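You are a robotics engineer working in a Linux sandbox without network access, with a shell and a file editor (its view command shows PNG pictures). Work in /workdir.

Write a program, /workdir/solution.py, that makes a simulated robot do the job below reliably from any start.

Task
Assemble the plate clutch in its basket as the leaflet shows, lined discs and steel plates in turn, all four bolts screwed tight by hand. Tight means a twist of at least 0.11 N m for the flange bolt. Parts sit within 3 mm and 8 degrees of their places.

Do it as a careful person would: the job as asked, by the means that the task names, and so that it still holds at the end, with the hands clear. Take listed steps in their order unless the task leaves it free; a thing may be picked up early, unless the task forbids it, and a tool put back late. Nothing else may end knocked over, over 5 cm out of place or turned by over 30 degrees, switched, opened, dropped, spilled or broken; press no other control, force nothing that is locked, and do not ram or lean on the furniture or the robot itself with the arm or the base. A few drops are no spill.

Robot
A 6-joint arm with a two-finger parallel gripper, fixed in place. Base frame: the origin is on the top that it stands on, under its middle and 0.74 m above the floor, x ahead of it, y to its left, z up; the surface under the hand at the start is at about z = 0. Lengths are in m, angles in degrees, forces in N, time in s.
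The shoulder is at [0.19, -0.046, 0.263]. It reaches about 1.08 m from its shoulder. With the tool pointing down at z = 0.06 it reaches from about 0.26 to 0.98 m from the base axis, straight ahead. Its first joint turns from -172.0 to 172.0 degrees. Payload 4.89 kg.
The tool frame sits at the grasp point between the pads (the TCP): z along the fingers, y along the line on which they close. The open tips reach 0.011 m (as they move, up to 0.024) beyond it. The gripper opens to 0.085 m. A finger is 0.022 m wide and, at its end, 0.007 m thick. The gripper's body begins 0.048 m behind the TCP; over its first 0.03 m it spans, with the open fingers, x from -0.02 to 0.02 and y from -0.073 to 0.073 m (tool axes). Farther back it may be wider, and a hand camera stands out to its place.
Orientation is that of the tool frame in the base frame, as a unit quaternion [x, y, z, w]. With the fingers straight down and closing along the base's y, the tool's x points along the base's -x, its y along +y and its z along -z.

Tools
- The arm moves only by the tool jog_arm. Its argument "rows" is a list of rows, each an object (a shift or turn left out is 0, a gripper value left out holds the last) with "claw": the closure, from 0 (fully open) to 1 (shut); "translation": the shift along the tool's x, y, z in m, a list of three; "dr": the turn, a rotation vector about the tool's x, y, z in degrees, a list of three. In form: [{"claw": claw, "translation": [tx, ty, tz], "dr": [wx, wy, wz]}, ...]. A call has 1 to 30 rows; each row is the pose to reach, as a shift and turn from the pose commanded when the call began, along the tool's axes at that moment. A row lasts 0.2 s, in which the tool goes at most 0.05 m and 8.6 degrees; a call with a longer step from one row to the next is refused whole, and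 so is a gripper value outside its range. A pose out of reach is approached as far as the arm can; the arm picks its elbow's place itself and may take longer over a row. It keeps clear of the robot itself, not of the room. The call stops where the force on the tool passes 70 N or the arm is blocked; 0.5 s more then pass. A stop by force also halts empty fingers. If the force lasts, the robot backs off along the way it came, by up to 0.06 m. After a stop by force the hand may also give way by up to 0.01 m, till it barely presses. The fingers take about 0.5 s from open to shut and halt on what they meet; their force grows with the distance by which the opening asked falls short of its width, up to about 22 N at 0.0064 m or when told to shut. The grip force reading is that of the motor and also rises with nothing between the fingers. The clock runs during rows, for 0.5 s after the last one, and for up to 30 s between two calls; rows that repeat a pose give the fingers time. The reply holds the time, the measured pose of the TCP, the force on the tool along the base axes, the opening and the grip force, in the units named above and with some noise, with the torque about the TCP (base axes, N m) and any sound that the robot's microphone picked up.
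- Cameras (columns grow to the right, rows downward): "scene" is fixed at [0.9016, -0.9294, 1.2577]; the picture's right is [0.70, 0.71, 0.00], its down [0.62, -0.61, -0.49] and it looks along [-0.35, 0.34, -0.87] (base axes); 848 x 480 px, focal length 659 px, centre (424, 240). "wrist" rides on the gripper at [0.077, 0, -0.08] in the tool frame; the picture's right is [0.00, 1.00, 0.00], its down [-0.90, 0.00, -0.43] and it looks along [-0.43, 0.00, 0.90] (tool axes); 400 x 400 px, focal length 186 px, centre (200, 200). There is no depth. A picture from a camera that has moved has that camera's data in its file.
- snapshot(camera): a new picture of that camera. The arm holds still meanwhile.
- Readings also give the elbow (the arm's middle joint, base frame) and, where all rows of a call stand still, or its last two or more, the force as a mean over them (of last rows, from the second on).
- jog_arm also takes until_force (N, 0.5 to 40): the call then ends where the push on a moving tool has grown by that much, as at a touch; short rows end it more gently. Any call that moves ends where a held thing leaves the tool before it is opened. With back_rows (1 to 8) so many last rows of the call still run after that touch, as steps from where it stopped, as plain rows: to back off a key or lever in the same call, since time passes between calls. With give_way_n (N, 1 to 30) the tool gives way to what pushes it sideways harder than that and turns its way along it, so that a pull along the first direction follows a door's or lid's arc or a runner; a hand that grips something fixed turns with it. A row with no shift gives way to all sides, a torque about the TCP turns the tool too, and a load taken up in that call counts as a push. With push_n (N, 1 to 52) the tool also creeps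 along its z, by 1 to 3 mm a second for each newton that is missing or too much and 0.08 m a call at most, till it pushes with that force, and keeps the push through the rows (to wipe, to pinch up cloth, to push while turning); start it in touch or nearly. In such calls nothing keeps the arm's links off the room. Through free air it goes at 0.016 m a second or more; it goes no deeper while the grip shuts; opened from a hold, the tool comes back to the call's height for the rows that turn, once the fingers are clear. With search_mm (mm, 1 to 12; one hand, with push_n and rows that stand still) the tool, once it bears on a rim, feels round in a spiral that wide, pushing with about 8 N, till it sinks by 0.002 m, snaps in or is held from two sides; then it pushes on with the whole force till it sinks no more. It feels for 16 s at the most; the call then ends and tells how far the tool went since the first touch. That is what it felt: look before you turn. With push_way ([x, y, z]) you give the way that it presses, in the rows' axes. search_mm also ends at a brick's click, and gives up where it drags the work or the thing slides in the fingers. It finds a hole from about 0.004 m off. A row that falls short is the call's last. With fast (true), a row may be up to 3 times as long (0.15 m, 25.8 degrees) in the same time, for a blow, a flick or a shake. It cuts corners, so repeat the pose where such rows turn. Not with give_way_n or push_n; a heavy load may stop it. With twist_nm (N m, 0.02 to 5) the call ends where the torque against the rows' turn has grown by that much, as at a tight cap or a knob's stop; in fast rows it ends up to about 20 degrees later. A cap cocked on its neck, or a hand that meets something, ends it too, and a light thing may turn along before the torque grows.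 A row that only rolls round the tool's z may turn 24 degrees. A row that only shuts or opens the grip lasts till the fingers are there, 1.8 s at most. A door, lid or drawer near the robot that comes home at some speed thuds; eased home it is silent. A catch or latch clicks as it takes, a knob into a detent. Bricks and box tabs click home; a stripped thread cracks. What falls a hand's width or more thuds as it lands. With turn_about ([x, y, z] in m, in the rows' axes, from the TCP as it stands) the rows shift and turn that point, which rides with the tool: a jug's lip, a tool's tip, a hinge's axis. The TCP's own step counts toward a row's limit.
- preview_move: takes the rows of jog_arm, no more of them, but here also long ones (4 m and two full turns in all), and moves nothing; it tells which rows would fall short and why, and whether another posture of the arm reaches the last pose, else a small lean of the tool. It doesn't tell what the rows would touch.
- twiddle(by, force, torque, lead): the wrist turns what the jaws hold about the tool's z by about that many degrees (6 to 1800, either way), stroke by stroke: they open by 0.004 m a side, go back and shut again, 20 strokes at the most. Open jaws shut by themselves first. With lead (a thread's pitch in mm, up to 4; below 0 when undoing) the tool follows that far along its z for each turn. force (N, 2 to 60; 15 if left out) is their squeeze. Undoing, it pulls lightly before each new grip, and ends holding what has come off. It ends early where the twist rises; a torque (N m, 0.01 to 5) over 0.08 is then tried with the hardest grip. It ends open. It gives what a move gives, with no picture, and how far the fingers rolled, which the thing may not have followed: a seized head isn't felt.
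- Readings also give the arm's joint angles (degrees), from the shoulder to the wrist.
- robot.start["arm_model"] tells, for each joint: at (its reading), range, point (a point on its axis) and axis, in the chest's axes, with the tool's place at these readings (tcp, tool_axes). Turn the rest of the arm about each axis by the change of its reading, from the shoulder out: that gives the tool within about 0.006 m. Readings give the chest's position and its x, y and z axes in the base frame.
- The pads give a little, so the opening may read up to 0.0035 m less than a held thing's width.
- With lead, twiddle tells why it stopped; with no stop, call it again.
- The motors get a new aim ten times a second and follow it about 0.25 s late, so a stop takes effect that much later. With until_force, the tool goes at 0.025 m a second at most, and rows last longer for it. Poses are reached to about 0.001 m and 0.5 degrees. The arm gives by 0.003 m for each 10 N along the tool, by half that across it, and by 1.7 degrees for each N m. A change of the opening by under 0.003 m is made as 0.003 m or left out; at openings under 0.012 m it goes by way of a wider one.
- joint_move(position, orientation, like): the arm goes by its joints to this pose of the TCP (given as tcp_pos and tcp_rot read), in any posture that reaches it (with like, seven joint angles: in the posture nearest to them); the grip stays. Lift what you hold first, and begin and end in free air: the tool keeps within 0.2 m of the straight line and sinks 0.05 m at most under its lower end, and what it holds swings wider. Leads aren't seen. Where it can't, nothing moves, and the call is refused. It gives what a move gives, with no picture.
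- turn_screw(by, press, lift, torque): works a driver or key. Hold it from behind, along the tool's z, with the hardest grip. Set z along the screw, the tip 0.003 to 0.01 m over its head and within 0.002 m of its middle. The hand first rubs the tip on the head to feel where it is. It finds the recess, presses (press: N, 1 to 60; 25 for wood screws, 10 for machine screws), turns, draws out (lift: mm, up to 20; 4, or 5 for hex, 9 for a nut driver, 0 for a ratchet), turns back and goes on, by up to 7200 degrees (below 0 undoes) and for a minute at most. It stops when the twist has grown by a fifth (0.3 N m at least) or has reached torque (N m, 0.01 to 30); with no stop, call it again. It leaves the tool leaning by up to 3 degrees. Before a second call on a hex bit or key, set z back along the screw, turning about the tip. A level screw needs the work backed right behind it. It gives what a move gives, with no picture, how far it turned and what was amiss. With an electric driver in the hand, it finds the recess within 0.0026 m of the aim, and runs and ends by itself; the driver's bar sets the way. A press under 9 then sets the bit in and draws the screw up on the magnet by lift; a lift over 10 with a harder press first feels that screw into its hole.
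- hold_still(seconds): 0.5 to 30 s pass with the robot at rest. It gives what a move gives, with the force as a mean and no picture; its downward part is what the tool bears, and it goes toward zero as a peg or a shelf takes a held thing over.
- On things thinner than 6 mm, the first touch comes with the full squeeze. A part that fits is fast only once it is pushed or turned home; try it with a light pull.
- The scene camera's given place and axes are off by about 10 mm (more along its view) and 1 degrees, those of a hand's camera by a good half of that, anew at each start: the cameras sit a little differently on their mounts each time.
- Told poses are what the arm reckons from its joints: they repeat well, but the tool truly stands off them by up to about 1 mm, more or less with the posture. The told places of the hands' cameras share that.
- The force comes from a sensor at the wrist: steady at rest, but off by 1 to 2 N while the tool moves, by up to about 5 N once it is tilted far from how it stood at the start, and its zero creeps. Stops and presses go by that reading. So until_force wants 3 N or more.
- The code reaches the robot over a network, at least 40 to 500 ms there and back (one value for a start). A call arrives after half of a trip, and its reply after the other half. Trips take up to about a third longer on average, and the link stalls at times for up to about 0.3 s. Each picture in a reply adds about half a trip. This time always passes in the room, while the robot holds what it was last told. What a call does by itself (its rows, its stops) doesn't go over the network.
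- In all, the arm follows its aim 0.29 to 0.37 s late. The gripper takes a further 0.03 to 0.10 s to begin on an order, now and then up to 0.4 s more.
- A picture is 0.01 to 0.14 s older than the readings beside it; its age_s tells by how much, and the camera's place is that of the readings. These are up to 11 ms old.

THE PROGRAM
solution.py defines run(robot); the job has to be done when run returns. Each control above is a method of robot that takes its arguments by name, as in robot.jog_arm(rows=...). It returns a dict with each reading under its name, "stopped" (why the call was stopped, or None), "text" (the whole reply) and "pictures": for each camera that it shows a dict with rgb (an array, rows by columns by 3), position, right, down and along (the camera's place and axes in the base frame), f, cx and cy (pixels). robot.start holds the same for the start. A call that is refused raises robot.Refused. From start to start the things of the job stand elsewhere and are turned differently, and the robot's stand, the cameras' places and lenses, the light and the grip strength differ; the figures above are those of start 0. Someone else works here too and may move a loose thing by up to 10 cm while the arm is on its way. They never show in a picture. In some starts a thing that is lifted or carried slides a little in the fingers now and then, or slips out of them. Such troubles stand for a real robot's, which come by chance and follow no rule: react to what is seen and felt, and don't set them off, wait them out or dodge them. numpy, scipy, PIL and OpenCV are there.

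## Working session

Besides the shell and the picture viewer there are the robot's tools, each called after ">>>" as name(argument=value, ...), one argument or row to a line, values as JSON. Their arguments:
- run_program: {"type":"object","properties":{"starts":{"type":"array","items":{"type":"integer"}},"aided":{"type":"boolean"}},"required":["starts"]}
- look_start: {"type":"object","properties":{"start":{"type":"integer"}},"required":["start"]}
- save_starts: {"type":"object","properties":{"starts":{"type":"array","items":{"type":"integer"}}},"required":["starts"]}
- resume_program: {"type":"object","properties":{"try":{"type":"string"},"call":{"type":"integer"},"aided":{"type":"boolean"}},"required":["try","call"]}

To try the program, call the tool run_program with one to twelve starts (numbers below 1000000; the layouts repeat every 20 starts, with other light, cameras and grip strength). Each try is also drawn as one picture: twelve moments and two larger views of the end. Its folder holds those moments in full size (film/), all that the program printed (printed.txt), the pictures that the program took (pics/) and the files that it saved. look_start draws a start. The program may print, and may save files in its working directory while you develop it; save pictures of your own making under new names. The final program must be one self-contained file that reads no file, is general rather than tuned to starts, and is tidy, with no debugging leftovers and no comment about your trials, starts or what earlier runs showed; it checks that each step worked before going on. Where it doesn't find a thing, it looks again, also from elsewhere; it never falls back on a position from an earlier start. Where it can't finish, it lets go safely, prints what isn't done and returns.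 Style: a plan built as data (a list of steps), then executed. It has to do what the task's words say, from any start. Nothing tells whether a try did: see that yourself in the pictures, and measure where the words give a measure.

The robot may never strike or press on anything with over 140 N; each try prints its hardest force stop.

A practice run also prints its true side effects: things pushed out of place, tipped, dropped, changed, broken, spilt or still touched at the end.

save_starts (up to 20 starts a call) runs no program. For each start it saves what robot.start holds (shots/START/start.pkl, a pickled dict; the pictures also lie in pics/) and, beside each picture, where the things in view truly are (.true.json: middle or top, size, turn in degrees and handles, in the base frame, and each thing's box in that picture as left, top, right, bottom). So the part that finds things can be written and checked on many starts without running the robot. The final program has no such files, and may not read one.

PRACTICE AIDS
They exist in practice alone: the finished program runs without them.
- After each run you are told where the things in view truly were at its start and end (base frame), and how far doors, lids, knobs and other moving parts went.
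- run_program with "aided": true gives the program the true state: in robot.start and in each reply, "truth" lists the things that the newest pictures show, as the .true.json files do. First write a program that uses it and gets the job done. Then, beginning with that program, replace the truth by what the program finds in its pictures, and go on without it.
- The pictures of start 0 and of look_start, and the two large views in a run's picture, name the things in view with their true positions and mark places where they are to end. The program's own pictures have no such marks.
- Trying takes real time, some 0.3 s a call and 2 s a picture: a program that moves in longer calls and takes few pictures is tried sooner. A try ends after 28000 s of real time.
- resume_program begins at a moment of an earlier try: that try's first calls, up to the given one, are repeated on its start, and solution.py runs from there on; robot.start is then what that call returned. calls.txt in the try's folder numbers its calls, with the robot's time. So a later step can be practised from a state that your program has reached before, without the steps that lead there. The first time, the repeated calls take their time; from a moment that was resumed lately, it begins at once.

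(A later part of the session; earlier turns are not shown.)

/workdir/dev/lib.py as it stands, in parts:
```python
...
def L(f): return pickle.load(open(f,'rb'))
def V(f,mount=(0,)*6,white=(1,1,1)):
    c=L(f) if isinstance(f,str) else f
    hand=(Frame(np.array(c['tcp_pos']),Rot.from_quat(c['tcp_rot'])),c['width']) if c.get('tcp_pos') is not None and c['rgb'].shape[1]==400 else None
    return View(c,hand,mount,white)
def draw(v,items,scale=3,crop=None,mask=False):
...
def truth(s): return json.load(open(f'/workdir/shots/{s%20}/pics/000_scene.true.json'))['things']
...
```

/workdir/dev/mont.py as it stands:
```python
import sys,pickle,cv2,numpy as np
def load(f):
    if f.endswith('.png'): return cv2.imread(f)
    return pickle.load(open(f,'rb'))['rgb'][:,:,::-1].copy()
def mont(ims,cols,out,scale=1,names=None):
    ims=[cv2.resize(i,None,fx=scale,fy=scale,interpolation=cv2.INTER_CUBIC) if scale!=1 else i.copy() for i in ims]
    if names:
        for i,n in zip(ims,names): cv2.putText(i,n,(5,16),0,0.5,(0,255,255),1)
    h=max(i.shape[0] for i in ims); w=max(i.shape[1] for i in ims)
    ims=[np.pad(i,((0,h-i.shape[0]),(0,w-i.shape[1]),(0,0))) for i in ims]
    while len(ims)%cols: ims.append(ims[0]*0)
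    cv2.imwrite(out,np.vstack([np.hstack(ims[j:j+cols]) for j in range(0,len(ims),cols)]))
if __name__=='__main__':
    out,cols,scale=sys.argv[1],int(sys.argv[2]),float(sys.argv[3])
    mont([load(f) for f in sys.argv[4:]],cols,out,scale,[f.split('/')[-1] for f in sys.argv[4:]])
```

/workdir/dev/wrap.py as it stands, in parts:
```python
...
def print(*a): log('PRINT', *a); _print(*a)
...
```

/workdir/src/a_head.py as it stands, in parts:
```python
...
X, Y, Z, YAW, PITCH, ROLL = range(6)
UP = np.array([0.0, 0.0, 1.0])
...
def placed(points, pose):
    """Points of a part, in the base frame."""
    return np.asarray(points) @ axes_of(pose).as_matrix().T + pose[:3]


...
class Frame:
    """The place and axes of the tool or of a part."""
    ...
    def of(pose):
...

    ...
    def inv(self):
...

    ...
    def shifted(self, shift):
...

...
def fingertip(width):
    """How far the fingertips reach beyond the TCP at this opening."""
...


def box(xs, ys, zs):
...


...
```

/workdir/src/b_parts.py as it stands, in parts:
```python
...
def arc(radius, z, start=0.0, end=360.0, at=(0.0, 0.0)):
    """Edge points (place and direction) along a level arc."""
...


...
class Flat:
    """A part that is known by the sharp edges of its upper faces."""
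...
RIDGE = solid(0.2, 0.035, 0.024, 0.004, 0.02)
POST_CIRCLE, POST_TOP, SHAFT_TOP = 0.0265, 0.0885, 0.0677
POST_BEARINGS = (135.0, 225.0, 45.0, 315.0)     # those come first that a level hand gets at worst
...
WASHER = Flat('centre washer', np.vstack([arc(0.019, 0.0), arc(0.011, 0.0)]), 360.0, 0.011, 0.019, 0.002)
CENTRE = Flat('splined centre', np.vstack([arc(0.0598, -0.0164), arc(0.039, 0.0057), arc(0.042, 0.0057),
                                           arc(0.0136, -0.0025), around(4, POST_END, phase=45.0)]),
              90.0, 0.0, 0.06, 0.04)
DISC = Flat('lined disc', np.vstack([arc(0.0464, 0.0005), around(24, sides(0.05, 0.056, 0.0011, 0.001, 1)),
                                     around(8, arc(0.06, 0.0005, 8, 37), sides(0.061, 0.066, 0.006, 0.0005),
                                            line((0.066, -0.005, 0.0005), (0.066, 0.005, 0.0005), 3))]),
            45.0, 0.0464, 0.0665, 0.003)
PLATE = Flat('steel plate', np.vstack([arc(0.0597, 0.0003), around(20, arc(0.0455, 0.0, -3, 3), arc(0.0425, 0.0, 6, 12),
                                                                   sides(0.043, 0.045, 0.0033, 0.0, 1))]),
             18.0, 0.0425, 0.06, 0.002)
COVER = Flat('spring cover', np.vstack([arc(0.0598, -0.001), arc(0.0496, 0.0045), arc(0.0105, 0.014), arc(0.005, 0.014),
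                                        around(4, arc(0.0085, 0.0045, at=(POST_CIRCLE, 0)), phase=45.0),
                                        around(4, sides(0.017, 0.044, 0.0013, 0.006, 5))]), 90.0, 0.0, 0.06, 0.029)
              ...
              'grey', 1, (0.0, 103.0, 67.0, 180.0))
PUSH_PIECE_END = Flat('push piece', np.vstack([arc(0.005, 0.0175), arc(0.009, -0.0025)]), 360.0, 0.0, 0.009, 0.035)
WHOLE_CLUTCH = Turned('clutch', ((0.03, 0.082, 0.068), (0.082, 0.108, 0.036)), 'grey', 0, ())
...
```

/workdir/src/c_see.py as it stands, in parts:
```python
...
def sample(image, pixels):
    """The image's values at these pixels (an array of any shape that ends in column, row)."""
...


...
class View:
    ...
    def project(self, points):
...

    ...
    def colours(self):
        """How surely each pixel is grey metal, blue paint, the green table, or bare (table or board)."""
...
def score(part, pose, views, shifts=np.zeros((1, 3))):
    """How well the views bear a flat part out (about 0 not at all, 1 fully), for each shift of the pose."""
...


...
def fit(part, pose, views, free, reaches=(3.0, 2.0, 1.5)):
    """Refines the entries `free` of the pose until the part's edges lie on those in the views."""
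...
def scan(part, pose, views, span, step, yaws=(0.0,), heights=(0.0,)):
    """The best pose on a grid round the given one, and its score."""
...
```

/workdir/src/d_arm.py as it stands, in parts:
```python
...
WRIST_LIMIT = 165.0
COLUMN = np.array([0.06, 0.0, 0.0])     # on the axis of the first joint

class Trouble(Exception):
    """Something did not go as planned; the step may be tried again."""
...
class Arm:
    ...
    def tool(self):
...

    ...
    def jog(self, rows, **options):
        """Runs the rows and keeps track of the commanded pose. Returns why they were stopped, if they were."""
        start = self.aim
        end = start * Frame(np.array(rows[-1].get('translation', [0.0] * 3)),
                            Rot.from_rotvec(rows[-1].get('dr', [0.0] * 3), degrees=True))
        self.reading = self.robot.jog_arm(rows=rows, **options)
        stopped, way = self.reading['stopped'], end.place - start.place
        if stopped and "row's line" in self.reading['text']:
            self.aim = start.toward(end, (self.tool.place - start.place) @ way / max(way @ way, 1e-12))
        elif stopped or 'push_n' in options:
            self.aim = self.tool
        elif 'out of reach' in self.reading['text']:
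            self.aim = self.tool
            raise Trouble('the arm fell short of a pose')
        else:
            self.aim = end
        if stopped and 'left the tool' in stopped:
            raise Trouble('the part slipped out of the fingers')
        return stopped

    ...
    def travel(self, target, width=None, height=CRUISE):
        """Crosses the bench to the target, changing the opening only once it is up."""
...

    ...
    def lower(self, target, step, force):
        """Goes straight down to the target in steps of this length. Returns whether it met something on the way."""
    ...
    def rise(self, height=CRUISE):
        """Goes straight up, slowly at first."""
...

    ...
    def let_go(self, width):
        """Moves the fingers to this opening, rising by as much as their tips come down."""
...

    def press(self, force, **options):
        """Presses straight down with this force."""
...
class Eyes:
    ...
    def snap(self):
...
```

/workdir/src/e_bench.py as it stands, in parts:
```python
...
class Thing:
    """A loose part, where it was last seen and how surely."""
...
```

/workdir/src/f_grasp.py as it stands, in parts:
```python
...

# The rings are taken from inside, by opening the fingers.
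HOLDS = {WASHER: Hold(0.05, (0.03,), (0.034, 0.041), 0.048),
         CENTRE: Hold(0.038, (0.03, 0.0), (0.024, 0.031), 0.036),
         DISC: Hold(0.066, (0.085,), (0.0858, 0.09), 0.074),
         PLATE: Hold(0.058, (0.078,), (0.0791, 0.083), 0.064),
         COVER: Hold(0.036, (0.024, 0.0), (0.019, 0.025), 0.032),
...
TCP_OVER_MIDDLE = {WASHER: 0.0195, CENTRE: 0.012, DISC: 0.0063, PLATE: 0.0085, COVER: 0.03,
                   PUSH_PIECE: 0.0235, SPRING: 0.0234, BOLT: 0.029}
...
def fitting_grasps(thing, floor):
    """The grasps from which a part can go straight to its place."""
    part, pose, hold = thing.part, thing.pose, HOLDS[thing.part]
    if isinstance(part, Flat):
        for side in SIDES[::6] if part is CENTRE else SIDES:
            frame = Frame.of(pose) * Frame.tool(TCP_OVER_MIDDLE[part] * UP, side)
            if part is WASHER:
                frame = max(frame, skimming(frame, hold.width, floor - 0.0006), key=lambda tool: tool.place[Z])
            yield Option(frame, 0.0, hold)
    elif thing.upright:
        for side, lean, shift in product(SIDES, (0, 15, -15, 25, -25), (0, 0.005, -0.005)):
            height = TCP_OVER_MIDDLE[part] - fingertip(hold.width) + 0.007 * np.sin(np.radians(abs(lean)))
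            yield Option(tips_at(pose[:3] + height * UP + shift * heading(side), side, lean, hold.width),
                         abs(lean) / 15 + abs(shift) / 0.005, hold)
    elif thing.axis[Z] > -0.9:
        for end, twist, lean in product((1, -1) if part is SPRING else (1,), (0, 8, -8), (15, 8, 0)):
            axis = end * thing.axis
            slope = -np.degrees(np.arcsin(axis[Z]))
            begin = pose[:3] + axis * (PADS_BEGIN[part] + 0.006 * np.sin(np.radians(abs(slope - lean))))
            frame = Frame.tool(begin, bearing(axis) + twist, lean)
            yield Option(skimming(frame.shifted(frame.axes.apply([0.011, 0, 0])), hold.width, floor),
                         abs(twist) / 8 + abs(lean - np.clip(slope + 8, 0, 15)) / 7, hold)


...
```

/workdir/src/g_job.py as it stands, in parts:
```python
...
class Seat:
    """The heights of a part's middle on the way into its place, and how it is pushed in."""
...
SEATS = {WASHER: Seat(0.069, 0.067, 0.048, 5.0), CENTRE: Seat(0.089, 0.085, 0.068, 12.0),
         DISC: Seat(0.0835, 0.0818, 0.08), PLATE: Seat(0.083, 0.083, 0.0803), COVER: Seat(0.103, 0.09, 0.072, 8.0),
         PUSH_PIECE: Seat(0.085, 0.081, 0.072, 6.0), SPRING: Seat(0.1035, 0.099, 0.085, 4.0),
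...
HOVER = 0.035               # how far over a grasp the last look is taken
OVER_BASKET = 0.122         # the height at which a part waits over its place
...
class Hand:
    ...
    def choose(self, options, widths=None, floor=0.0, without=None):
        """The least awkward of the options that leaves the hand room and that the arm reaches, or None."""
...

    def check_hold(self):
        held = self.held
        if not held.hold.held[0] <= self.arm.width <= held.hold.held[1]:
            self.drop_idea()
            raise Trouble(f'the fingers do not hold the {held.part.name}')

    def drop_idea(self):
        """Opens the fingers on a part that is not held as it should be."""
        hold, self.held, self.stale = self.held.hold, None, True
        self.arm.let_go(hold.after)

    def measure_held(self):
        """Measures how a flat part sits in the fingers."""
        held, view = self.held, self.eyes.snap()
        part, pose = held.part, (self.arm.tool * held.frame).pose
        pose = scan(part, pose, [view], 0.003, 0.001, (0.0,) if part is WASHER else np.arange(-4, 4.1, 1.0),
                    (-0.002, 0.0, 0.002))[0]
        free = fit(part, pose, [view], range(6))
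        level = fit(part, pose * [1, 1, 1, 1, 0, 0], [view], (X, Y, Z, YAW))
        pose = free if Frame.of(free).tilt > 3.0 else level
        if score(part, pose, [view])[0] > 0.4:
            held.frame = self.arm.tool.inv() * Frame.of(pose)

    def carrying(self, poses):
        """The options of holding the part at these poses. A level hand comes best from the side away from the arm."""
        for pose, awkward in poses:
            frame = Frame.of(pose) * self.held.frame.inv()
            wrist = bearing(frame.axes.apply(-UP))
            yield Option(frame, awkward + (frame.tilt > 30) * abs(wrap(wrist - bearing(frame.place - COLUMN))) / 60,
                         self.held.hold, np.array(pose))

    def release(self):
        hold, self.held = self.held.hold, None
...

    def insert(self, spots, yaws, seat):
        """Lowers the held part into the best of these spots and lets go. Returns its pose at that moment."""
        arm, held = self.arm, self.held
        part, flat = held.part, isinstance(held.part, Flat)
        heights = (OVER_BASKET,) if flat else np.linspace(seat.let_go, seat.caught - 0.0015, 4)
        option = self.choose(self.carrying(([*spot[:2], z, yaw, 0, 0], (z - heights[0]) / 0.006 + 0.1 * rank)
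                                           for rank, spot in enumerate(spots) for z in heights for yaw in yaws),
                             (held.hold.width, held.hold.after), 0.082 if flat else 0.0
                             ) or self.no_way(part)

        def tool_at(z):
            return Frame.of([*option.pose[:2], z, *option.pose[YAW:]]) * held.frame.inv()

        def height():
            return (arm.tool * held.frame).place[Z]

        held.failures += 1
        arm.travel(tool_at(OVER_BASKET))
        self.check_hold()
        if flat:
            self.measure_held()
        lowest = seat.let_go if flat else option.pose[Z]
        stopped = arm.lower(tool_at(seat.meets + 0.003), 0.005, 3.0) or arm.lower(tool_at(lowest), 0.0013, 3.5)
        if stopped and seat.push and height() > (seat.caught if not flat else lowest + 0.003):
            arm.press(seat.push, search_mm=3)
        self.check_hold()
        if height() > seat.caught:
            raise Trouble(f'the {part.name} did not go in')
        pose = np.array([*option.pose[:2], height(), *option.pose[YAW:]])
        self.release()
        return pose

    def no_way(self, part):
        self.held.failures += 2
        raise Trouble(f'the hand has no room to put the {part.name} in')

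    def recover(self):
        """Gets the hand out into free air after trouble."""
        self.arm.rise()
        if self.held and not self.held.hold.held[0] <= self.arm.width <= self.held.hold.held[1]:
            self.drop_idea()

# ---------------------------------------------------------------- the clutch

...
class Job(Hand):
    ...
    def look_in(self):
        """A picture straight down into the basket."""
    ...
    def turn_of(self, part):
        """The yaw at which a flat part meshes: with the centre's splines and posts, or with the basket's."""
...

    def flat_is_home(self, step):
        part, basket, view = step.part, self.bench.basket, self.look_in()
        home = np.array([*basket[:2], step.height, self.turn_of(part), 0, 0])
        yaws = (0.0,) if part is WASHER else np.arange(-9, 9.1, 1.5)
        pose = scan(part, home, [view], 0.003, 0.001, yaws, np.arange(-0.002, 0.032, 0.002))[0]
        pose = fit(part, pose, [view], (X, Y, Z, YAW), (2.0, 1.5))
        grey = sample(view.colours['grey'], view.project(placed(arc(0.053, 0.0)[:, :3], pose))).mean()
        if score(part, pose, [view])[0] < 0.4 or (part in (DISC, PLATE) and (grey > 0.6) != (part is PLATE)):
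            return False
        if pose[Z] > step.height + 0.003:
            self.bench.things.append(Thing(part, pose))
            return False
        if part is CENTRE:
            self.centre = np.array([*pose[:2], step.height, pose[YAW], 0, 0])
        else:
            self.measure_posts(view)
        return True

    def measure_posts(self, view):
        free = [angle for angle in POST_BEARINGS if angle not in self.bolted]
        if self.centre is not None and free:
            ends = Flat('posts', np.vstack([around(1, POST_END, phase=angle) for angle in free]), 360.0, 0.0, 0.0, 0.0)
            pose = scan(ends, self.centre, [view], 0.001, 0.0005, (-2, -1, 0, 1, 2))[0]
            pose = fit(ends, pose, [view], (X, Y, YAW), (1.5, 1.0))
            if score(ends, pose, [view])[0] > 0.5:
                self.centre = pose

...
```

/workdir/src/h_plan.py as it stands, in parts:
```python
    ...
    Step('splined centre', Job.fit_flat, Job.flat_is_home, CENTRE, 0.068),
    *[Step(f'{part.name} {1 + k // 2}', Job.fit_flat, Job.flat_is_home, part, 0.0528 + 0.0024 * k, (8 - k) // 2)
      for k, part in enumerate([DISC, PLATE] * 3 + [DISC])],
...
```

View /workdir/v1.png

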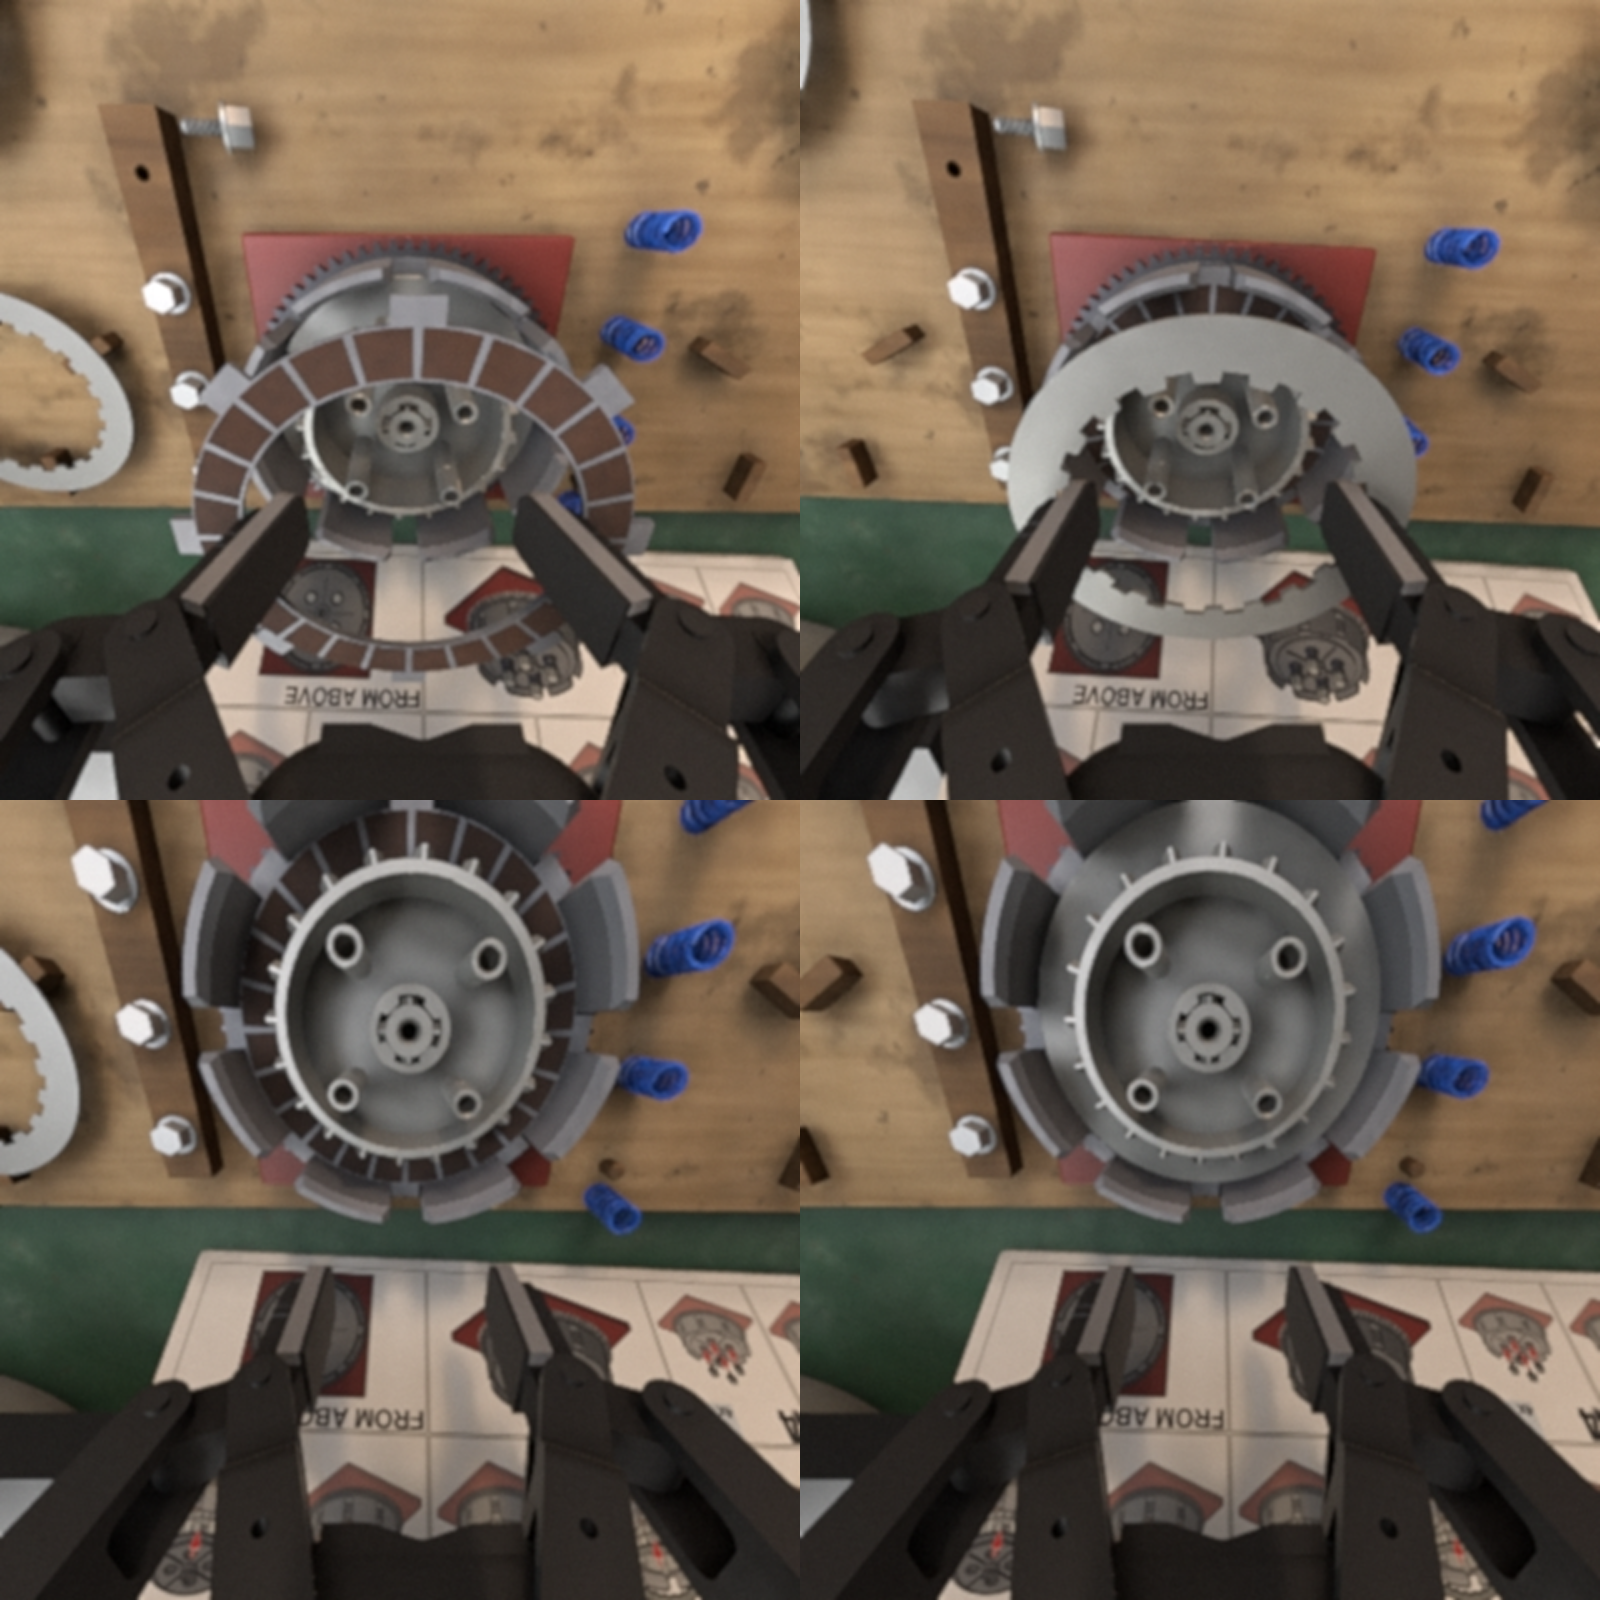

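```bash
cd /workdir && ls runs/005_start0 runs/010_start0 | head -40; grep -n -i "disc\|plate\|ring" runs/005_start0/solution.py | head -40; for r in 004 005 006 007 010; do echo == $r; cut -c1-200 runs/${r}_start0/printed.txt | grep -i "disc\|plate" | head -12; done
```

```text
runs/005_start0:
b0.pkl
b1.pkl
calls.txt
d0.pkl
d1.pkl
d2.pkl
d3.pkl
d4.pkl
d5.pkl
d6.pkl
film
film.png
h0.pkl
h1.pkl
h2.pkl
h3.pkl
h4.pkl
h5.pkl
log.txt
p0.pkl
p1.pkl
p2.pkl
p3.pkl
p4.pkl
p5.pkl
p6.pkl
pics
printed.txt
solution.py
w0.pkl
w1.pkl
w2.pkl
w3.pkl
w4.pkl

runs/010_start0:
c1.pkl
c2.pkl
c3.pkl
3:LOG = open('log.txt', 'w', buffering=1)
== 004
== 005
== 006
== 007
== 010
```

```bash
cd /workdir && grep -n "def run" -A75 runs/010_start0/solution.py | cut -c1-190 | head -90; cut -c1-170 runs/010_start0/log.txt | head -50
```

```text
60:def run(robot):
61-    a = Arm(robot); R0 = down(-179.9)
62-    def ring(name, D, disc):
63-        w0, w1, z0, w2 = (0.066, 0.085, 0.0318, 0.074) if disc else (0.058, 0.078, 0.0335, 0.064)
64-        a.go([*D, 0.11], R0, w=w0)
65-        a.go([*D, z0], R0)
66-        a.grip(w1, name)
67-        a.go([*D, 0.105], R0, step=0.025)
68-        a.go([*B, 0.105], R0, tag='over')
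69-        a.go([*B, 0.076 + tip(w1)], R0, step=0.004, until_force=4, tag='down')
70-        dz = tip(w2) - tip(w1)
71-        a.call('jog_arm', 'release', rows=[dict(translation=[0, 0, -dz * k / 3], claw=claw(w1 + (w2 - w1) * k / 3)) for k in (1, 2, 3, 3)])
72-        a.go([*B, 0.11], R0); a.snap(name + 'b')
73-    ring('d0', [0.5075, -0.5763], 1)
74-    ring('p0', [0.5075, -0.154], 0)
75-    ring('d1', [0.3375, -0.5763], 1)
76-    ring('p1', [0.3375, -0.154], 0)
77-    ring('d2', [0.5075, -0.7203], 1)
78-    RL = down(-179.9, -20); ax = RL.apply([0, 0, 1])
79-    S = np.array([0.3375, -0.010 - 0.0515, 0.019]) - ax * tip(0.02)
80-    a.go([S[0], S[1] - 0.1, 0.12], R0, w=0.034)
81-    a.go(S + [0, 0, 0.06], RL, tag='lean'); a.snap('l0')
82-    a.go(S, RL, tag='lean'); a.grip(0); a.snap('l1')
83-    a.go(S + [0, 0, 0.05], RL, step=0.02); a.snap('l2')
84-    S2 = S + [0.17, -0.144, 0]
85-    a.go(S2 + [0, 0, 0.05], RL); a.go(S2 + [0, 0, 0.008], RL); a.go(S2 - [0, 0, 0.003], RL, step=0.003, until_force=3, tag='set'); a.snap('l3')
86-    a.grip(0.03); a.go(S2 + [0, 0, 0.06], RL); a.snap('l4')
87-    ring('p2', [0.5075, -0.154], 0)
88-    ring('d3', [0.3375, -0.7203], 1)
89-    P = [0.5915, -0.274]
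90-    a.go([*P, 0.12], R0, w=0.026)
91-    a.go([*P, 0.034 + tip(0.01)], R0)
92-    a.grip(0.0, 'pushpiece')
93-    a.go([*P, 0.125], R0)
94-    a.go([*B, 0.125], R0, hold=2); a.snap('u1')
95-    a.go([*B, 0.095], R0, step=0.003, until_force=3, tag='down'); a.snap('u2')
96-    a.push(8, search_mm=3, tag='search'); a.snap('u3')
97-    a.grip(0.018)
98-    a.go([*B, 0.13], R0); a.snap('u4')
99-    C = [0.5075, -0.010]
100-    a.go([*C, 0.13], R0, w=0.036)
101-    a.go([*C, 0.0565], R0)
102-    a.grip(0.0, 'cover')
103-    a.go([*C, 0.145], R0, step=0.03)
104-    a.go([*B, 0.145], R0, hold=2, tag='over'); a.snap('c1')
105-    a.go([*B, 0.095], R0, step=0.003, until_force=4, tag='down'); a.snap('c2')
106-    a.push(10, search_mm=3, tag='search'); a.snap('c3')
107-    a.grip(0.032)
108-    a.go([*B, 0.14], R0); a.snap('c4')
3 d0 p [ 508.1 -576.6   32.7] F [0.4, 0.8, 0.2] w 87.1 g 0.0 mean force: [0.53, 0.71, 0.03]
5 over p [ 347.9 -364.4  105. ] F [0.5, -0.1, -0.1] w 87.1 g 0.0
6 down p [ 347.9 -365.2   87.1] F [0.4, 0.4, -0.3] w 87.1 g 0.1
7 release p [ 348.  -365.1   91.4] F [0.4, 0.6, -0.7] w 74.0 g 0.0
12 p0 p [ 507.  -153.8   33.2] F [0.1, 0.3, 0.4] w 79.9 g 0.1 mean force: [0.21, 0.26, 0.07]
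14 over p [ 347.9 -364.7  105.7] F [-0.1, 0.5, -0.9] w 79.9 g 0.0
15 down p [ 348.1 -365.1   90. ] F [0.2, 0.4, -0.1] w 79.9 g 0.1
16 release p [ 347.9 -365.    94.2] F [0.0, 0.1, -0.5] w 64.8 g 0.0
21 d1 p [ 338.  -576.5   31.9] F [0.0, 0.4, -0.1] w 87.1 g 0.1 mean force: [0.17, 0.48, -0.01]
23 over p [ 347.1 -365.   105.5] F [-0.3, 0.3, 0.0] w 87.1 g 0.1
24 down p [ 347.9 -365.    86.8] F [0.2, 0.5, -0.1] w 87.1 g 0.1
25 release p [ 347.9 -365.3   91.3] F [0.4, 0.8, 0.0] w 74.3 g 0.1
30 p1 p [ 336.9 -153.5   33.6] F [0.2, 0.4, 0.4] w 80.5 g 0.0 mean force: [0.26, 0.35, 0.29]
32 over p [ 348.4 -366.6  105. ] F [0.5, 1.1, -0.7] w 80.5 g 0.1
33 down p [ 348.2 -365.3   89.2] F [0.2, 1.1, -0.6] w 80.5 g 0.1
34 release p [ 348.2 -365.4   93.6] F [0.2, 1.2, -0.1] w 64.4 g 0.1
39 d2 p [ 508.4 -720.4   31.7] F [0.5, 1.2, 0.4] w 87.1 g 0.1 mean force: [0.28, 1.16, 0.34]
41 over p [ 346.9 -364.8  104. ] F [0.1, 0.3, -0.7] w 87.1 g 0.0
42 down p [ 347.3 -365.3   86.6] F [0.5, 0.6, -0.1] w 87.1 g 0.1
43 release p [ 347.4 -365.4   90.5] F [0.2, 0.7, -0.1] w 74.0 g 0.1
47 lean p [345.1 -61.5 100.9] F [0.5, 1.9, -0.8] w 34.0 g 0.0
49 lean p [345.5 -60.9  41.5] F [0.3, 1.4, -0.7] w 34.0 g 0.1
50 grip p [345.6 -61.   41.5] F [0.5, 1.7, -0.3] w 17.6 g 21.7 mean force: [0.33, 1.68, -0.5]
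56 set p [ 516.  -205.7   41.3] F [0.4, 1.5, 0.1] w 17.6 g 21.6 stopped in row 4: the force on the tool changed by as much as was asked; the commanded pose now lies on th
58 grip p [ 516.  -205.7   41.2] F [0.3, 1.4, -0.7] w 30.1 g 0.1 mean force: [0.38, 1.43, -0.53]
63 p2 p [ 507.6 -153.7   32.9] F [0.6, 0.7, 0.1] w 81.2 g 0.1 mean force: [0.49, 0.77, 0.12]
65 over p [ 347.7 -366.2  104.1] F [0.6, 0.9, -0.8] w 81.2 g 0.1
66 down p [ 348.1 -365.8   89.8] F [0.3, 0.7, -0.3] w 81.2 g 0.1
67 release p [ 348.  -365.6   93.2] F [0.5, 0.6, -0.2] w 64.1 g 0.1
72 d3 p [ 338.9 -720.3   31.6] F [0.2, 0.2, 0.1] w 87.1 g 0.1 mean force: [0.11, 0.34, 0.14]
74 over p [ 347.2 -366.4  104.6] F [0.0, 0.9, -0.3] w 87.1 g 0.1
75 down p [ 347.4 -364.9   86.6] F [0.2, 0.3, 0.0] w 87.1 g 0.1
76 release p [ 347.4 -364.8   91.2] F [0.1, 0.8, 0.2] w 74.3 g 0.0
81 pushpiece p [ 590.8 -273.2   58.6] F [0.2, 0.7, 0.7] w 10.1 g 21.8 mean force: [0.26, 0.51, 0.58]
85 down p [ 347.8 -365.8  109.7] F [-0.1, 0.5, -0.5] w 9.5 g 22.1 stopped in row 7: the force on the tool changed by as much as was asked; the commanded pose now lies on 
87 search p [ 348.8 -367.6  103.5] F [0.5, 0.4, 0.4] w 9.5 g 21.9 mean force: [-0.74, 0.91, 5.73] the tool went since the first touch: [0.0012, -0.0017, -0.006] stopped i
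89 grip p [ 348.9 -367.6  103.5] F [0.4, 0.2, -0.3] w 18.0 g 0.1 mean force: [0.39, 0.38, -0.21]
94 cover p [507.7 -10.6  56.5] F [0.1, 0.6, 0.4] w 22.0 g 21.5 mean force: [0.1, 0.72, 0.35]
96 over p [ 346.7 -364.6  144.2] F [0.8, 0.7, -1.8] w 22.0 g 21.9 mean force: [0.52, 0.2, -1.61]
98 down p [ 347.  -365.   116.7] F [0.6, 0.0, 0.1] w 22.0 g 22.1 stopped in row 12: the force on the tool changed by as much as was asked; the commanded pose now lies on 
100 search p [ 346.6 -363.8  110.9] F [0.7, 0.6, 0.7] w 22.0 g 22.0 mean force: [0.31, -0.32, 5.67] the tool went since the first touch: [-0.0001, 0.0014, -0.0055] stoppe
102 grip p [ 346.7 -363.8  110.9] F [0.8, 0.9, -0.2] w 32.4 g 0.0 mean force: [0.65, 0.9, 0.13]
```

```bash
cd /workdir && python3 - <<'E'
import sys; sys.path.insert(0,'dev')
from lib import *
d='runs/022_start100'
S=L(d+'/state04.pkl')
NM={'centre washer':WASHER,'splined centre':CENTRE,'lined disc':DISC,'toothed steel plate':PLATE}
ims=[]
for n,part in ((38,WASHER),(58,CENTRE)):
    c=L(d+f'/p{n:03d}.pkl'); v=V(c,S['mount'],S['white'])
    t=max([t for t in c['truth'] if NM.get(t['name']) is part],key=lambda t:t['centre'][2])
    print(t)
    pose=np.array([*t['centre'],t['yaw'],0,0])
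    print([round(float(score(part,pose+[0,0,0,y,0,0],[v])[0]),2) for y in range(-5,6)])
    p=fit(part,pose,[v],(X,Y,Z,YAW)); print((p-pose)*[1000,1000,1000,1,1,1],score(part,p,[v]))
    ims.append(draw(v,[(part,pose)],3,800,True))
cv2.imwrite('v1.png',np.hstack(ims))
E
```

```text
{'name': 'centre washer', 'centre': [0.347, -0.364, 0.122], 'size': [0.038, 0.038, 0.002], 'yaw': 87.0, 'tilt': 1, 'foot_top_z': [0.121, 0.124]}
[0.73, 0.74, 0.73, 0.69, 0.71, 0.7, 0.7, 0.7, 0.71, 0.72, 0.73]
[-0.0826 -0.9222 -0.7548  0.0948  0.      0.    ] [0.7809]
{'name': 'splined centre', 'centre': [0.347, -0.365, 0.122], 'size': [0.12, 0.12, 0.04], 'yaw': 89.0, 'tilt': 0, 'foot_top_z': [0.102, 0.142]}
[0.5, 0.49, 0.48, 0.48, 0.47, 0.47, 0.47, 0.47, 0.48, 0.47, 0.46]
[ 0.795  -0.9164 -0.6575 -5.7087  0.      0.    ] [0.6674]
```

View /workdir/v1.png

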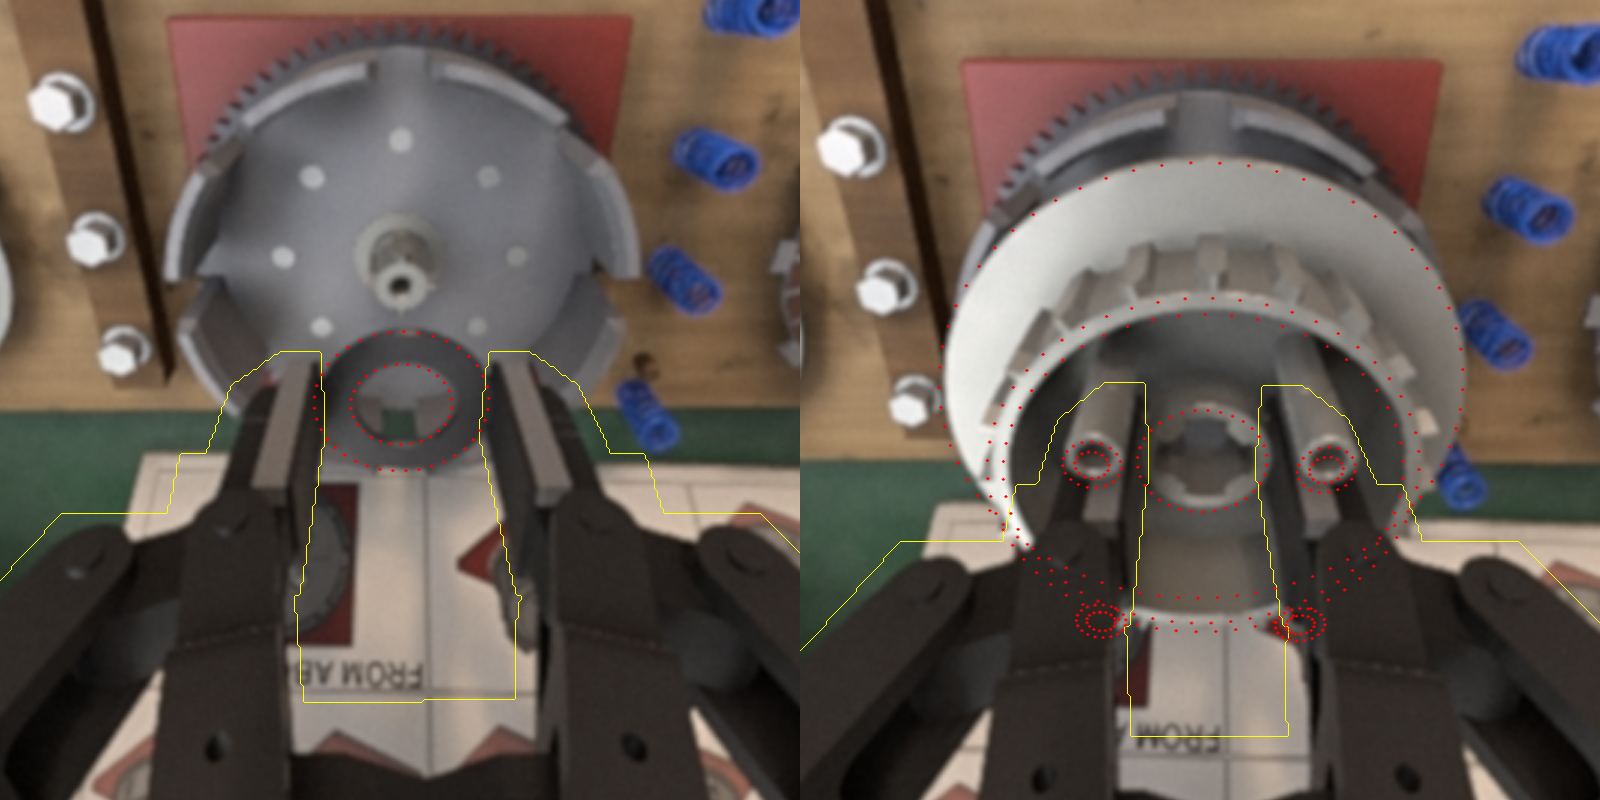

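```bash
cd /workdir && python3 - <<'E'
import sys; sys.path.insert(0,'dev')
from lib import *
d='runs/022_start100'
S=L(d+'/state04.pkl')
for s in range(20):
    T=truth(s); print(s,[(t['name'][:8],t['yaw']) for t in T if t['name'] in ('splined centre','spring cover') or 'basket' in t['name']],end=' ; ')
ims=[]
def rect(v,c,z,half=0.02,n=500):
    g=np.linspace(-half,half,n); P=box(-g,-g,(0,)).reshape(n,n,3)+[c[0],c[1],z]
    return sample(np.asarray(v.picture['rgb'])[:,:,::-1].copy(),v.project(P))
ims.append(rect(V(d+'/p046.pkl',S['mount']),S['basket'],0.066))
ims.append(rect(V(d+'/p065.pkl',S['mount']),S['basket'],0.066))
ims.append(rect(V(d+'/p050.pkl',S['mount']),[0.5175,-0.4356],0.03))
cv2.imwrite('v1.png',np.hstack(ims))
E
```

```text
0 [('splined ', 90.0), ('spring c', 90.0)] ; 1 [('splined ', 90.0), ('spring c', 90.0)] ; 2 [('splined ', 90.0), ('spring c', 90.0)] ; 3 [('splined ', 90.0), ('spring c', 90.0)] ; 4 [('splined ', 90.0), ('spring c', 90.0)] ; 5 [('splined ', 90.0), ('spring c', 90.0)] ; 6 [('splined ', 90.0), ('spring c', 91.0)] ; 7 [('splined ', 90.0), ('spring c', 90.0)] ; 8 [('splined ', 180.0), ('spring c', 90.0)] ; 9 [('splined ', 90.0), ('spring c', 90.0)] ; 10 [('splined ', 90.0), ('spring c', 90.0)] ; 11 [('splined ', 90.0), ('spring c', 90.0)] ; 12 [('splined ', 90.0), ('spring c', 90.0)] ; 13 [('splined ', 90.0), ('spring c', 90.0)] ; 14 [('splined ', 90.0), ('spring c', 90.0)] ; 15 [('splined ', 90.0), ('spring c', 90.0)] ; 16 [('splined ', 90.0), ('spring c', 90.0)] ; 17 [('splined ', -3.0), ('spring c', 90.0)] ; 18 [('splined ', 90.0), ('spring c', 90.0)] ; 19 [('splined ', 90.0), ('spring c', 90.0)] ; 
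```

View /workdir/v1.png

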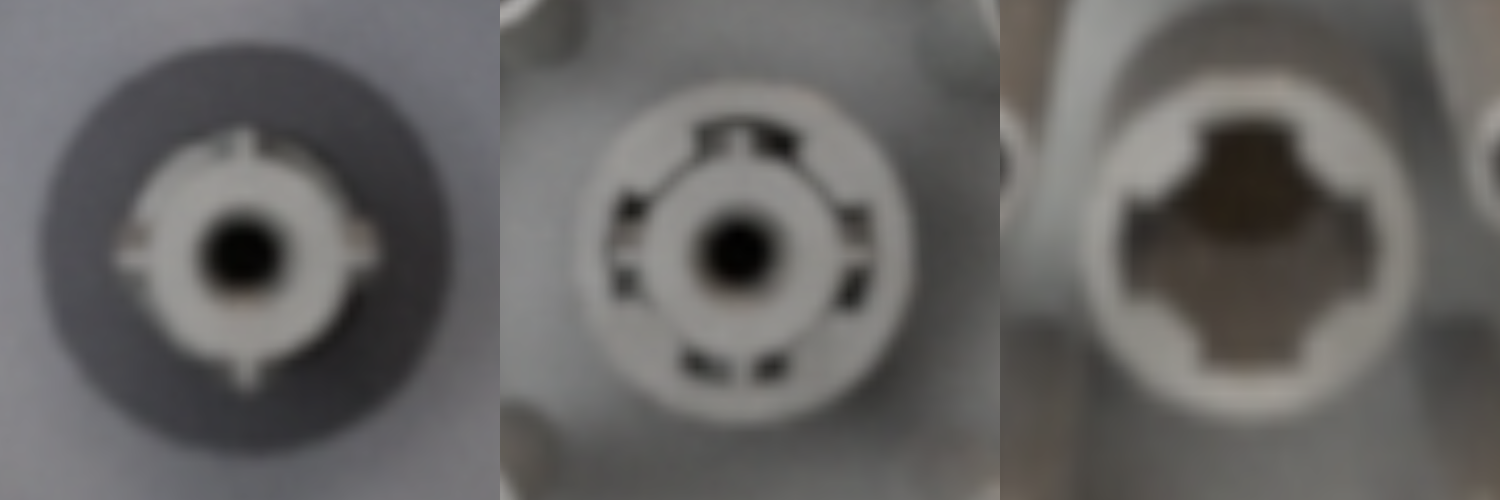

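```bash
cd /workdir && python3 - <<'E'
import re
def sub(f,a,b,n=1):
    s=open(f).read(); assert s.count(a)>=1,(f,a); assert n!=1 or s.count(a)==1,(f,a,s.count(a)); open(f,'w').write(s.replace(a,b))
open('dev/ed.py','w').write('''def sub(f,a,b,n=1):
    f='/workdir/src/'+f if not f.startswith('dev') else '/workdir/'+f
    s=open(f).read(); assert s.count(a)==n,(f,a,s.count(a)); open(f,'w').write(s.replace(a,b))
def between(f,a,b,new):
    f='/workdir/src/'+f if not f.startswith('dev') else '/workdir/'+f
    s=open(f).read(); assert s.count(a)==1,(f,a,s.count(a)); i=s.index(a); j=s.index(b,i+1) if b else len(s); open(f,'w').write(s[:i]+new+s[j:])
''')
exec(open('dev/ed.py').read())
sub('b_parts.py',"PUSH_PIECE_END =","PLATE_EDGE = Flat('steel plate', arc(0.0597, 0.0003), 360.0, 0.0, 0.06, 0.002)     # its teeth are hidden once it is in\nPUSH_PIECE_END =")
sub('f_grasp.py',"# The rings are taken from inside, by opening the fingers.","# The rings are taken from inside by opening the fingers, whose reading then hardly tells whether they hold one.")
sub('f_grasp.py',"(0.0858, 0.09)","(0.083, 0.09)")
sub('f_grasp.py',"(0.0791, 0.083)","(0.076, 0.084)")
sub('f_grasp.py',"""    if isinstance(part, Flat):
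        return frame.shifted([0, -frame.place[Y], 0])
""","""    if isinstance(part, Flat):
        return frame.shifted([0, -frame.place[Y], 0])
""")
between('g_job.py',"    def check_hold(self):","    def carrying(",'''    def check_hold(self):
        held = self.held
        if not held.hold.held[0] <= self.arm.width <= held.hold.held[1]:
            self.abandon()
            raise Trouble(f'the fingers do not hold the {held.part.name}')

    def abandon(self):
        """Ends a doubtful hold. Unless the fingers are shut on nothing, they let go where they took the part."""
        arm, held = self.arm, self.held
        self.held, self.stale = None, True
        if arm.width > 0.003 and np.linalg.norm(arm.tool.place - held.taken.place) > 0.005:
            arm.travel(held.taken.shifted(HOVER * UP))
            arm.lower(held.taken, 0.005, 3.0)
        arm.let_go(held.hold.after)

    def measure_held(self):
        """Measures how a flat part sits in the fingers, which hide what shows the turn of the centre."""
        held, view = self.held, self.eyes.snap()
        part, pose = held.part, (self.arm.tool * held.frame).pose
        turning = (YAW,) if part in (DISC, PLATE, COVER) else ()
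        pose = scan(part, pose, [view], 0.004, 0.001, np.arange(-6, 6.1, 1.5) if turning else (0.0,),
                    np.arange(-0.006, 0.0101, 0.001))[0]
        free = fit(part, pose, [view], (X, Y, Z, PITCH, ROLL) + turning)
        level = fit(part, pose * [1, 1, 1, 1, 0, 0], [view], (X, Y, Z) + turning)
        pose = free if Frame.of(free).tilt > 3.0 else level
        if score(part, pose, [view])[0] > 0.4:
            held.frame = self.arm.tool.inv() * Frame.of(pose)
        elif part in (DISC, PLATE):
            self.abandon()
            raise Trouble(f'the {part.name} is not to be seen on the fingers')

''')
between('g_job.py',"    def insert(self","# ---------------------------------------------------------------- the clutch",'''    def insert(self, spots, yaws, seat):
        """Lowers the held part into the best of these spots and lets go. Returns its pose at that moment."""
        arm, held = self.arm, self.held
        part, flat = held.part, isinstance(held.part, Flat)
        heights = (OVER_BASKET,) if flat else np.linspace(seat.let_go, seat.caught - 0.0015, 4)
        option = self.choose(self.carrying(([*spot[:2], z, yaw, 0, 0], (z - heights[0]) / 0.006 + 0.1 * rank)
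                                           for rank, spot in enumerate(spots) for z in heights for yaw in yaws),
                             (held.hold.width, held.hold.after), 0.082 if flat else 0.0)
        held.failures += 1 if option else 2
        if option is None:
            raise Trouble(f'the hand has no room to put the {part.name} in')

        def tool_at(z):
            return Frame.of([*option.pose[:2], z, *option.pose[YAW:]]) * held.frame.inv()

        def height():
            return (arm.tool * held.frame).place[Z]

        arm.travel(tool_at(OVER_BASKET))
        self.check_hold()
        if flat:
            self.measure_held()
        lowest, caught = seat.let_go if flat else option.pose[Z], seat.caught
        if part in (DISC, PLATE):
            lowest = max(lowest, CENTRE_RIM + 0.002 + fingertip(arm.width) - tool_at(0.0).place[Z])
            caught = max(caught, lowest + 0.0015)
        stopped = (arm.lower(tool_at(max(seat.meets + 0.003, lowest)), 0.005, 3.0)
                   or arm.lower(tool_at(lowest), 0.0013, 3.5))
        if stopped and seat.push and height() > (lowest + 0.003 if flat else caught):
            arm.press(seat.push, search_mm=3)
        self.check_hold()
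        if height() > caught:
            raise Trouble(f'the {part.name} did not go in')
        pose = np.array([*option.pose[:2], height(), *option.pose[YAW:]])
        self.release()
        return pose

    def recover(self):
        """Gets the hand out into free air after trouble."""
        if SLIPPED in (self.arm.reading.get('stopped') or ''):
            self.held, self.stale = None, True
        self.arm.rise()
        if self.held:
            self.check_hold()


''')
sub('d_arm.py',"'left the tool' in stopped","SLIPPED in stopped")
sub('d_arm.py',"COLUMN = np","SLIPPED = 'left the tool'\nCOLUMN = np")
sub('b_parts.py',"POST_CIRCLE, POST_TOP, SHAFT_TOP = 0.0265, 0.0885, 0.0677","POST_CIRCLE, POST_TOP, SHAFT_TOP, CENTRE_RIM = 0.0265, 0.0885, 0.0677, 0.074")
sub('g_job.py',"DISC: Seat(0.0835, 0.0818, 0.08), PLATE: Seat(0.083, 0.083, 0.0803)","DISC: Seat(0.0835, 0.0818, 0.079), PLATE: Seat(0.083, 0.081, 0.078)")
between('g_job.py',"    def flat_is_home(","    def measure_posts(",'''    def flat_is_home(self, step):
        """One that is seen higher up in the basket is noted as astray."""
        part, view = step.part, self.look_in()
        home = np.array([*self.bench.basket[:2], step.height, self.turn_of(part), 0, 0])

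        def seen(model, heights, free):
            yaws = np.arange(-9, 9.1, 1.5) if model.period < 360 else (0.0,)
            pose = fit(model, scan(model, home, [view], 0.003, 0.001, yaws, heights)[0], [view], free, (2.0, 1.5))
            grey = sample(view.colours['grey'], view.project(placed(arc(0.053, 0.0)[:, :3], pose))).mean()
            wrong_colour = part in (DISC, PLATE) and (grey > 0.6) != (part is PLATE)
            return None if wrong_colour or score(model, pose, [view])[0] < 0.45 else pose

        pose = seen(PLATE_EDGE if part is PLATE else part, (-0.001, 0.0, 0.001), (X, Y, Z, YAW))
        if pose is None or abs(pose[Z] - step.height) > 0.003:
            pose = seen(part, np.arange(0.004, 0.036, 0.002), range(6))
            if pose is not None:
                self.bench.things.append(Thing(part, pose))
            return False
        if part is CENTRE:
            self.centre = np.array([*pose[:2], step.height, pose[YAW], 0, 0])
        self.measure_posts(view)
        return True

''')
sub('h_plan.py',"0.0528 + 0.0024 * k","0.0535 + 0.0023 * k")
E
python3 - <<'E'
import sys; sys.path.insert(0,'dev')
from lib import *
import time
d='runs/022_start100'
S=L(d+'/state04.pkl')
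for part,h,ns in ((WASHER,0.047,(10,46)),(CENTRE,0.068,(46,65)),(DISC,0.0535,(65,82)),(PLATE_EDGE,0.0558,(93,181,188,196)),(DISC,0.058,(181,))):
  for n in ns:
    v=V(d+f'/p{n:03d}.pkl',S['mount'],S['white'])
    home=np.array([*S['basket'][:2],h,0,0,0])
    yaws = np.arange(-9, 9.1, 1.5) if part.period < 360 else (0.0,)
    t=time.time()
    pose=fit(part,scan(part,home,[v],0.003,0.001,yaws,(-0.001,0,0.001))[0],[v],(X,Y,Z,YAW),(2,1.5))
    grey = sample(v.colours['grey'], v.project(placed(arc(0.053, 0.0)[:, :3], pose))).mean()
    print(part.name,n,((pose-home)*[1000,1000,1000,1,1,1]).round(1),score(part,pose,[v]).round(2),round(float(grey),2),round(time.time()-t,2))
for n,part in ((76,DISC),(174,PLATE),(38,WASHER),(58,CENTRE),(93,DISC),(93,PLATE)):
    c=L(d+f'/p{n:03d}.pkl'); v=V(c,S['mount'],S['white']); t=time.time()
    pose=np.array([*c['tcp_pos'],0 if part is not PLATE else 302.2,0,0])-[0,0,TCP_OVER_MIDDLE[part],0,0,0]
    turning = (YAW,) if part in (DISC, PLATE, COVER) else ()
    p = scan(part, pose, [v], 0.004, 0.001, np.arange(-6, 6.1, 1.5) if turning else (0.0,), np.arange(-0.006, 0.0101, 0.001))[0]
    free = fit(part, p, [v], (X, Y, Z, PITCH, ROLL) + turning)
    print(part.name,((free-pose)*[1000,1000,1000,1,1,1]).round(1),score(part,free,[v]),round(time.time()-t,2))
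E
```

```text
centre washer 10 [-3.8 -0.4 -7.1 -0.   0.   0. ] [0.33] 1.0 0.05
centre washer 46 [-0.4 -0.1 -2.5 -0.   0.   0. ] [0.88] 1.0 0.04
splined centre 46 [-3.   2.   1.7 -4.7  0.   0. ] [0.17] 0.98 0.11
splined centre 65 [-0.1  0.6  0.3 -3.6  0.   0. ] [0.9] 0.99 0.11
lined disc 65 [-1.  -2.   1.3  0.3  0.   0. ] [0.47] 1.0 0.08
lined disc 82 [-0.9  1.  -0.2  0.2  0.   0. ] [0.71] 0.56 0.08
steel plate 93 [-0.5  0.8 -2.9 -0.1  0.   0. ] [0.5] 0.59 0.04
steel plate 181 [0.2 0.2 0.5 0.1 0.  0. ] [0.8] 1.0 0.04
steel plate 188 [-0.2  0.8  0.5 -0.1  0.   0. ] [0.79] 1.0 0.04
steel plate 196 [-0.5  0.4  0.5 -0.2  0.   0. ] [0.8] 1.0 0.04
lined disc 181 [ 0.1  0.2 -2.6  0.1  0.   0. ] [0.47] 1.0 0.09
lined disc [-0.4 -0.5  6.4  0.3  1.3 -0.2] [0.7339] 0.36
steel plate [ 0.3 -0.2 -0.2 -0.1 -0.3  1. ] [0.7454] 0.3
centre washer [ 0.6 -0.1  0.3  0.  -0.3  3.7] [0.7829] 0.04
splined centre [-0.5 -0.4 -0.5  0.  -0.  -0.3] [0.6328] 0.1
lined disc [-3.1 -2.2  5.8 -2.9  1.1  0.2] [0.1421] 0.3
steel plate [-3.3  3.4  8.4 -5.8 -0.7 -1.1] [0.1516] 0.27
```

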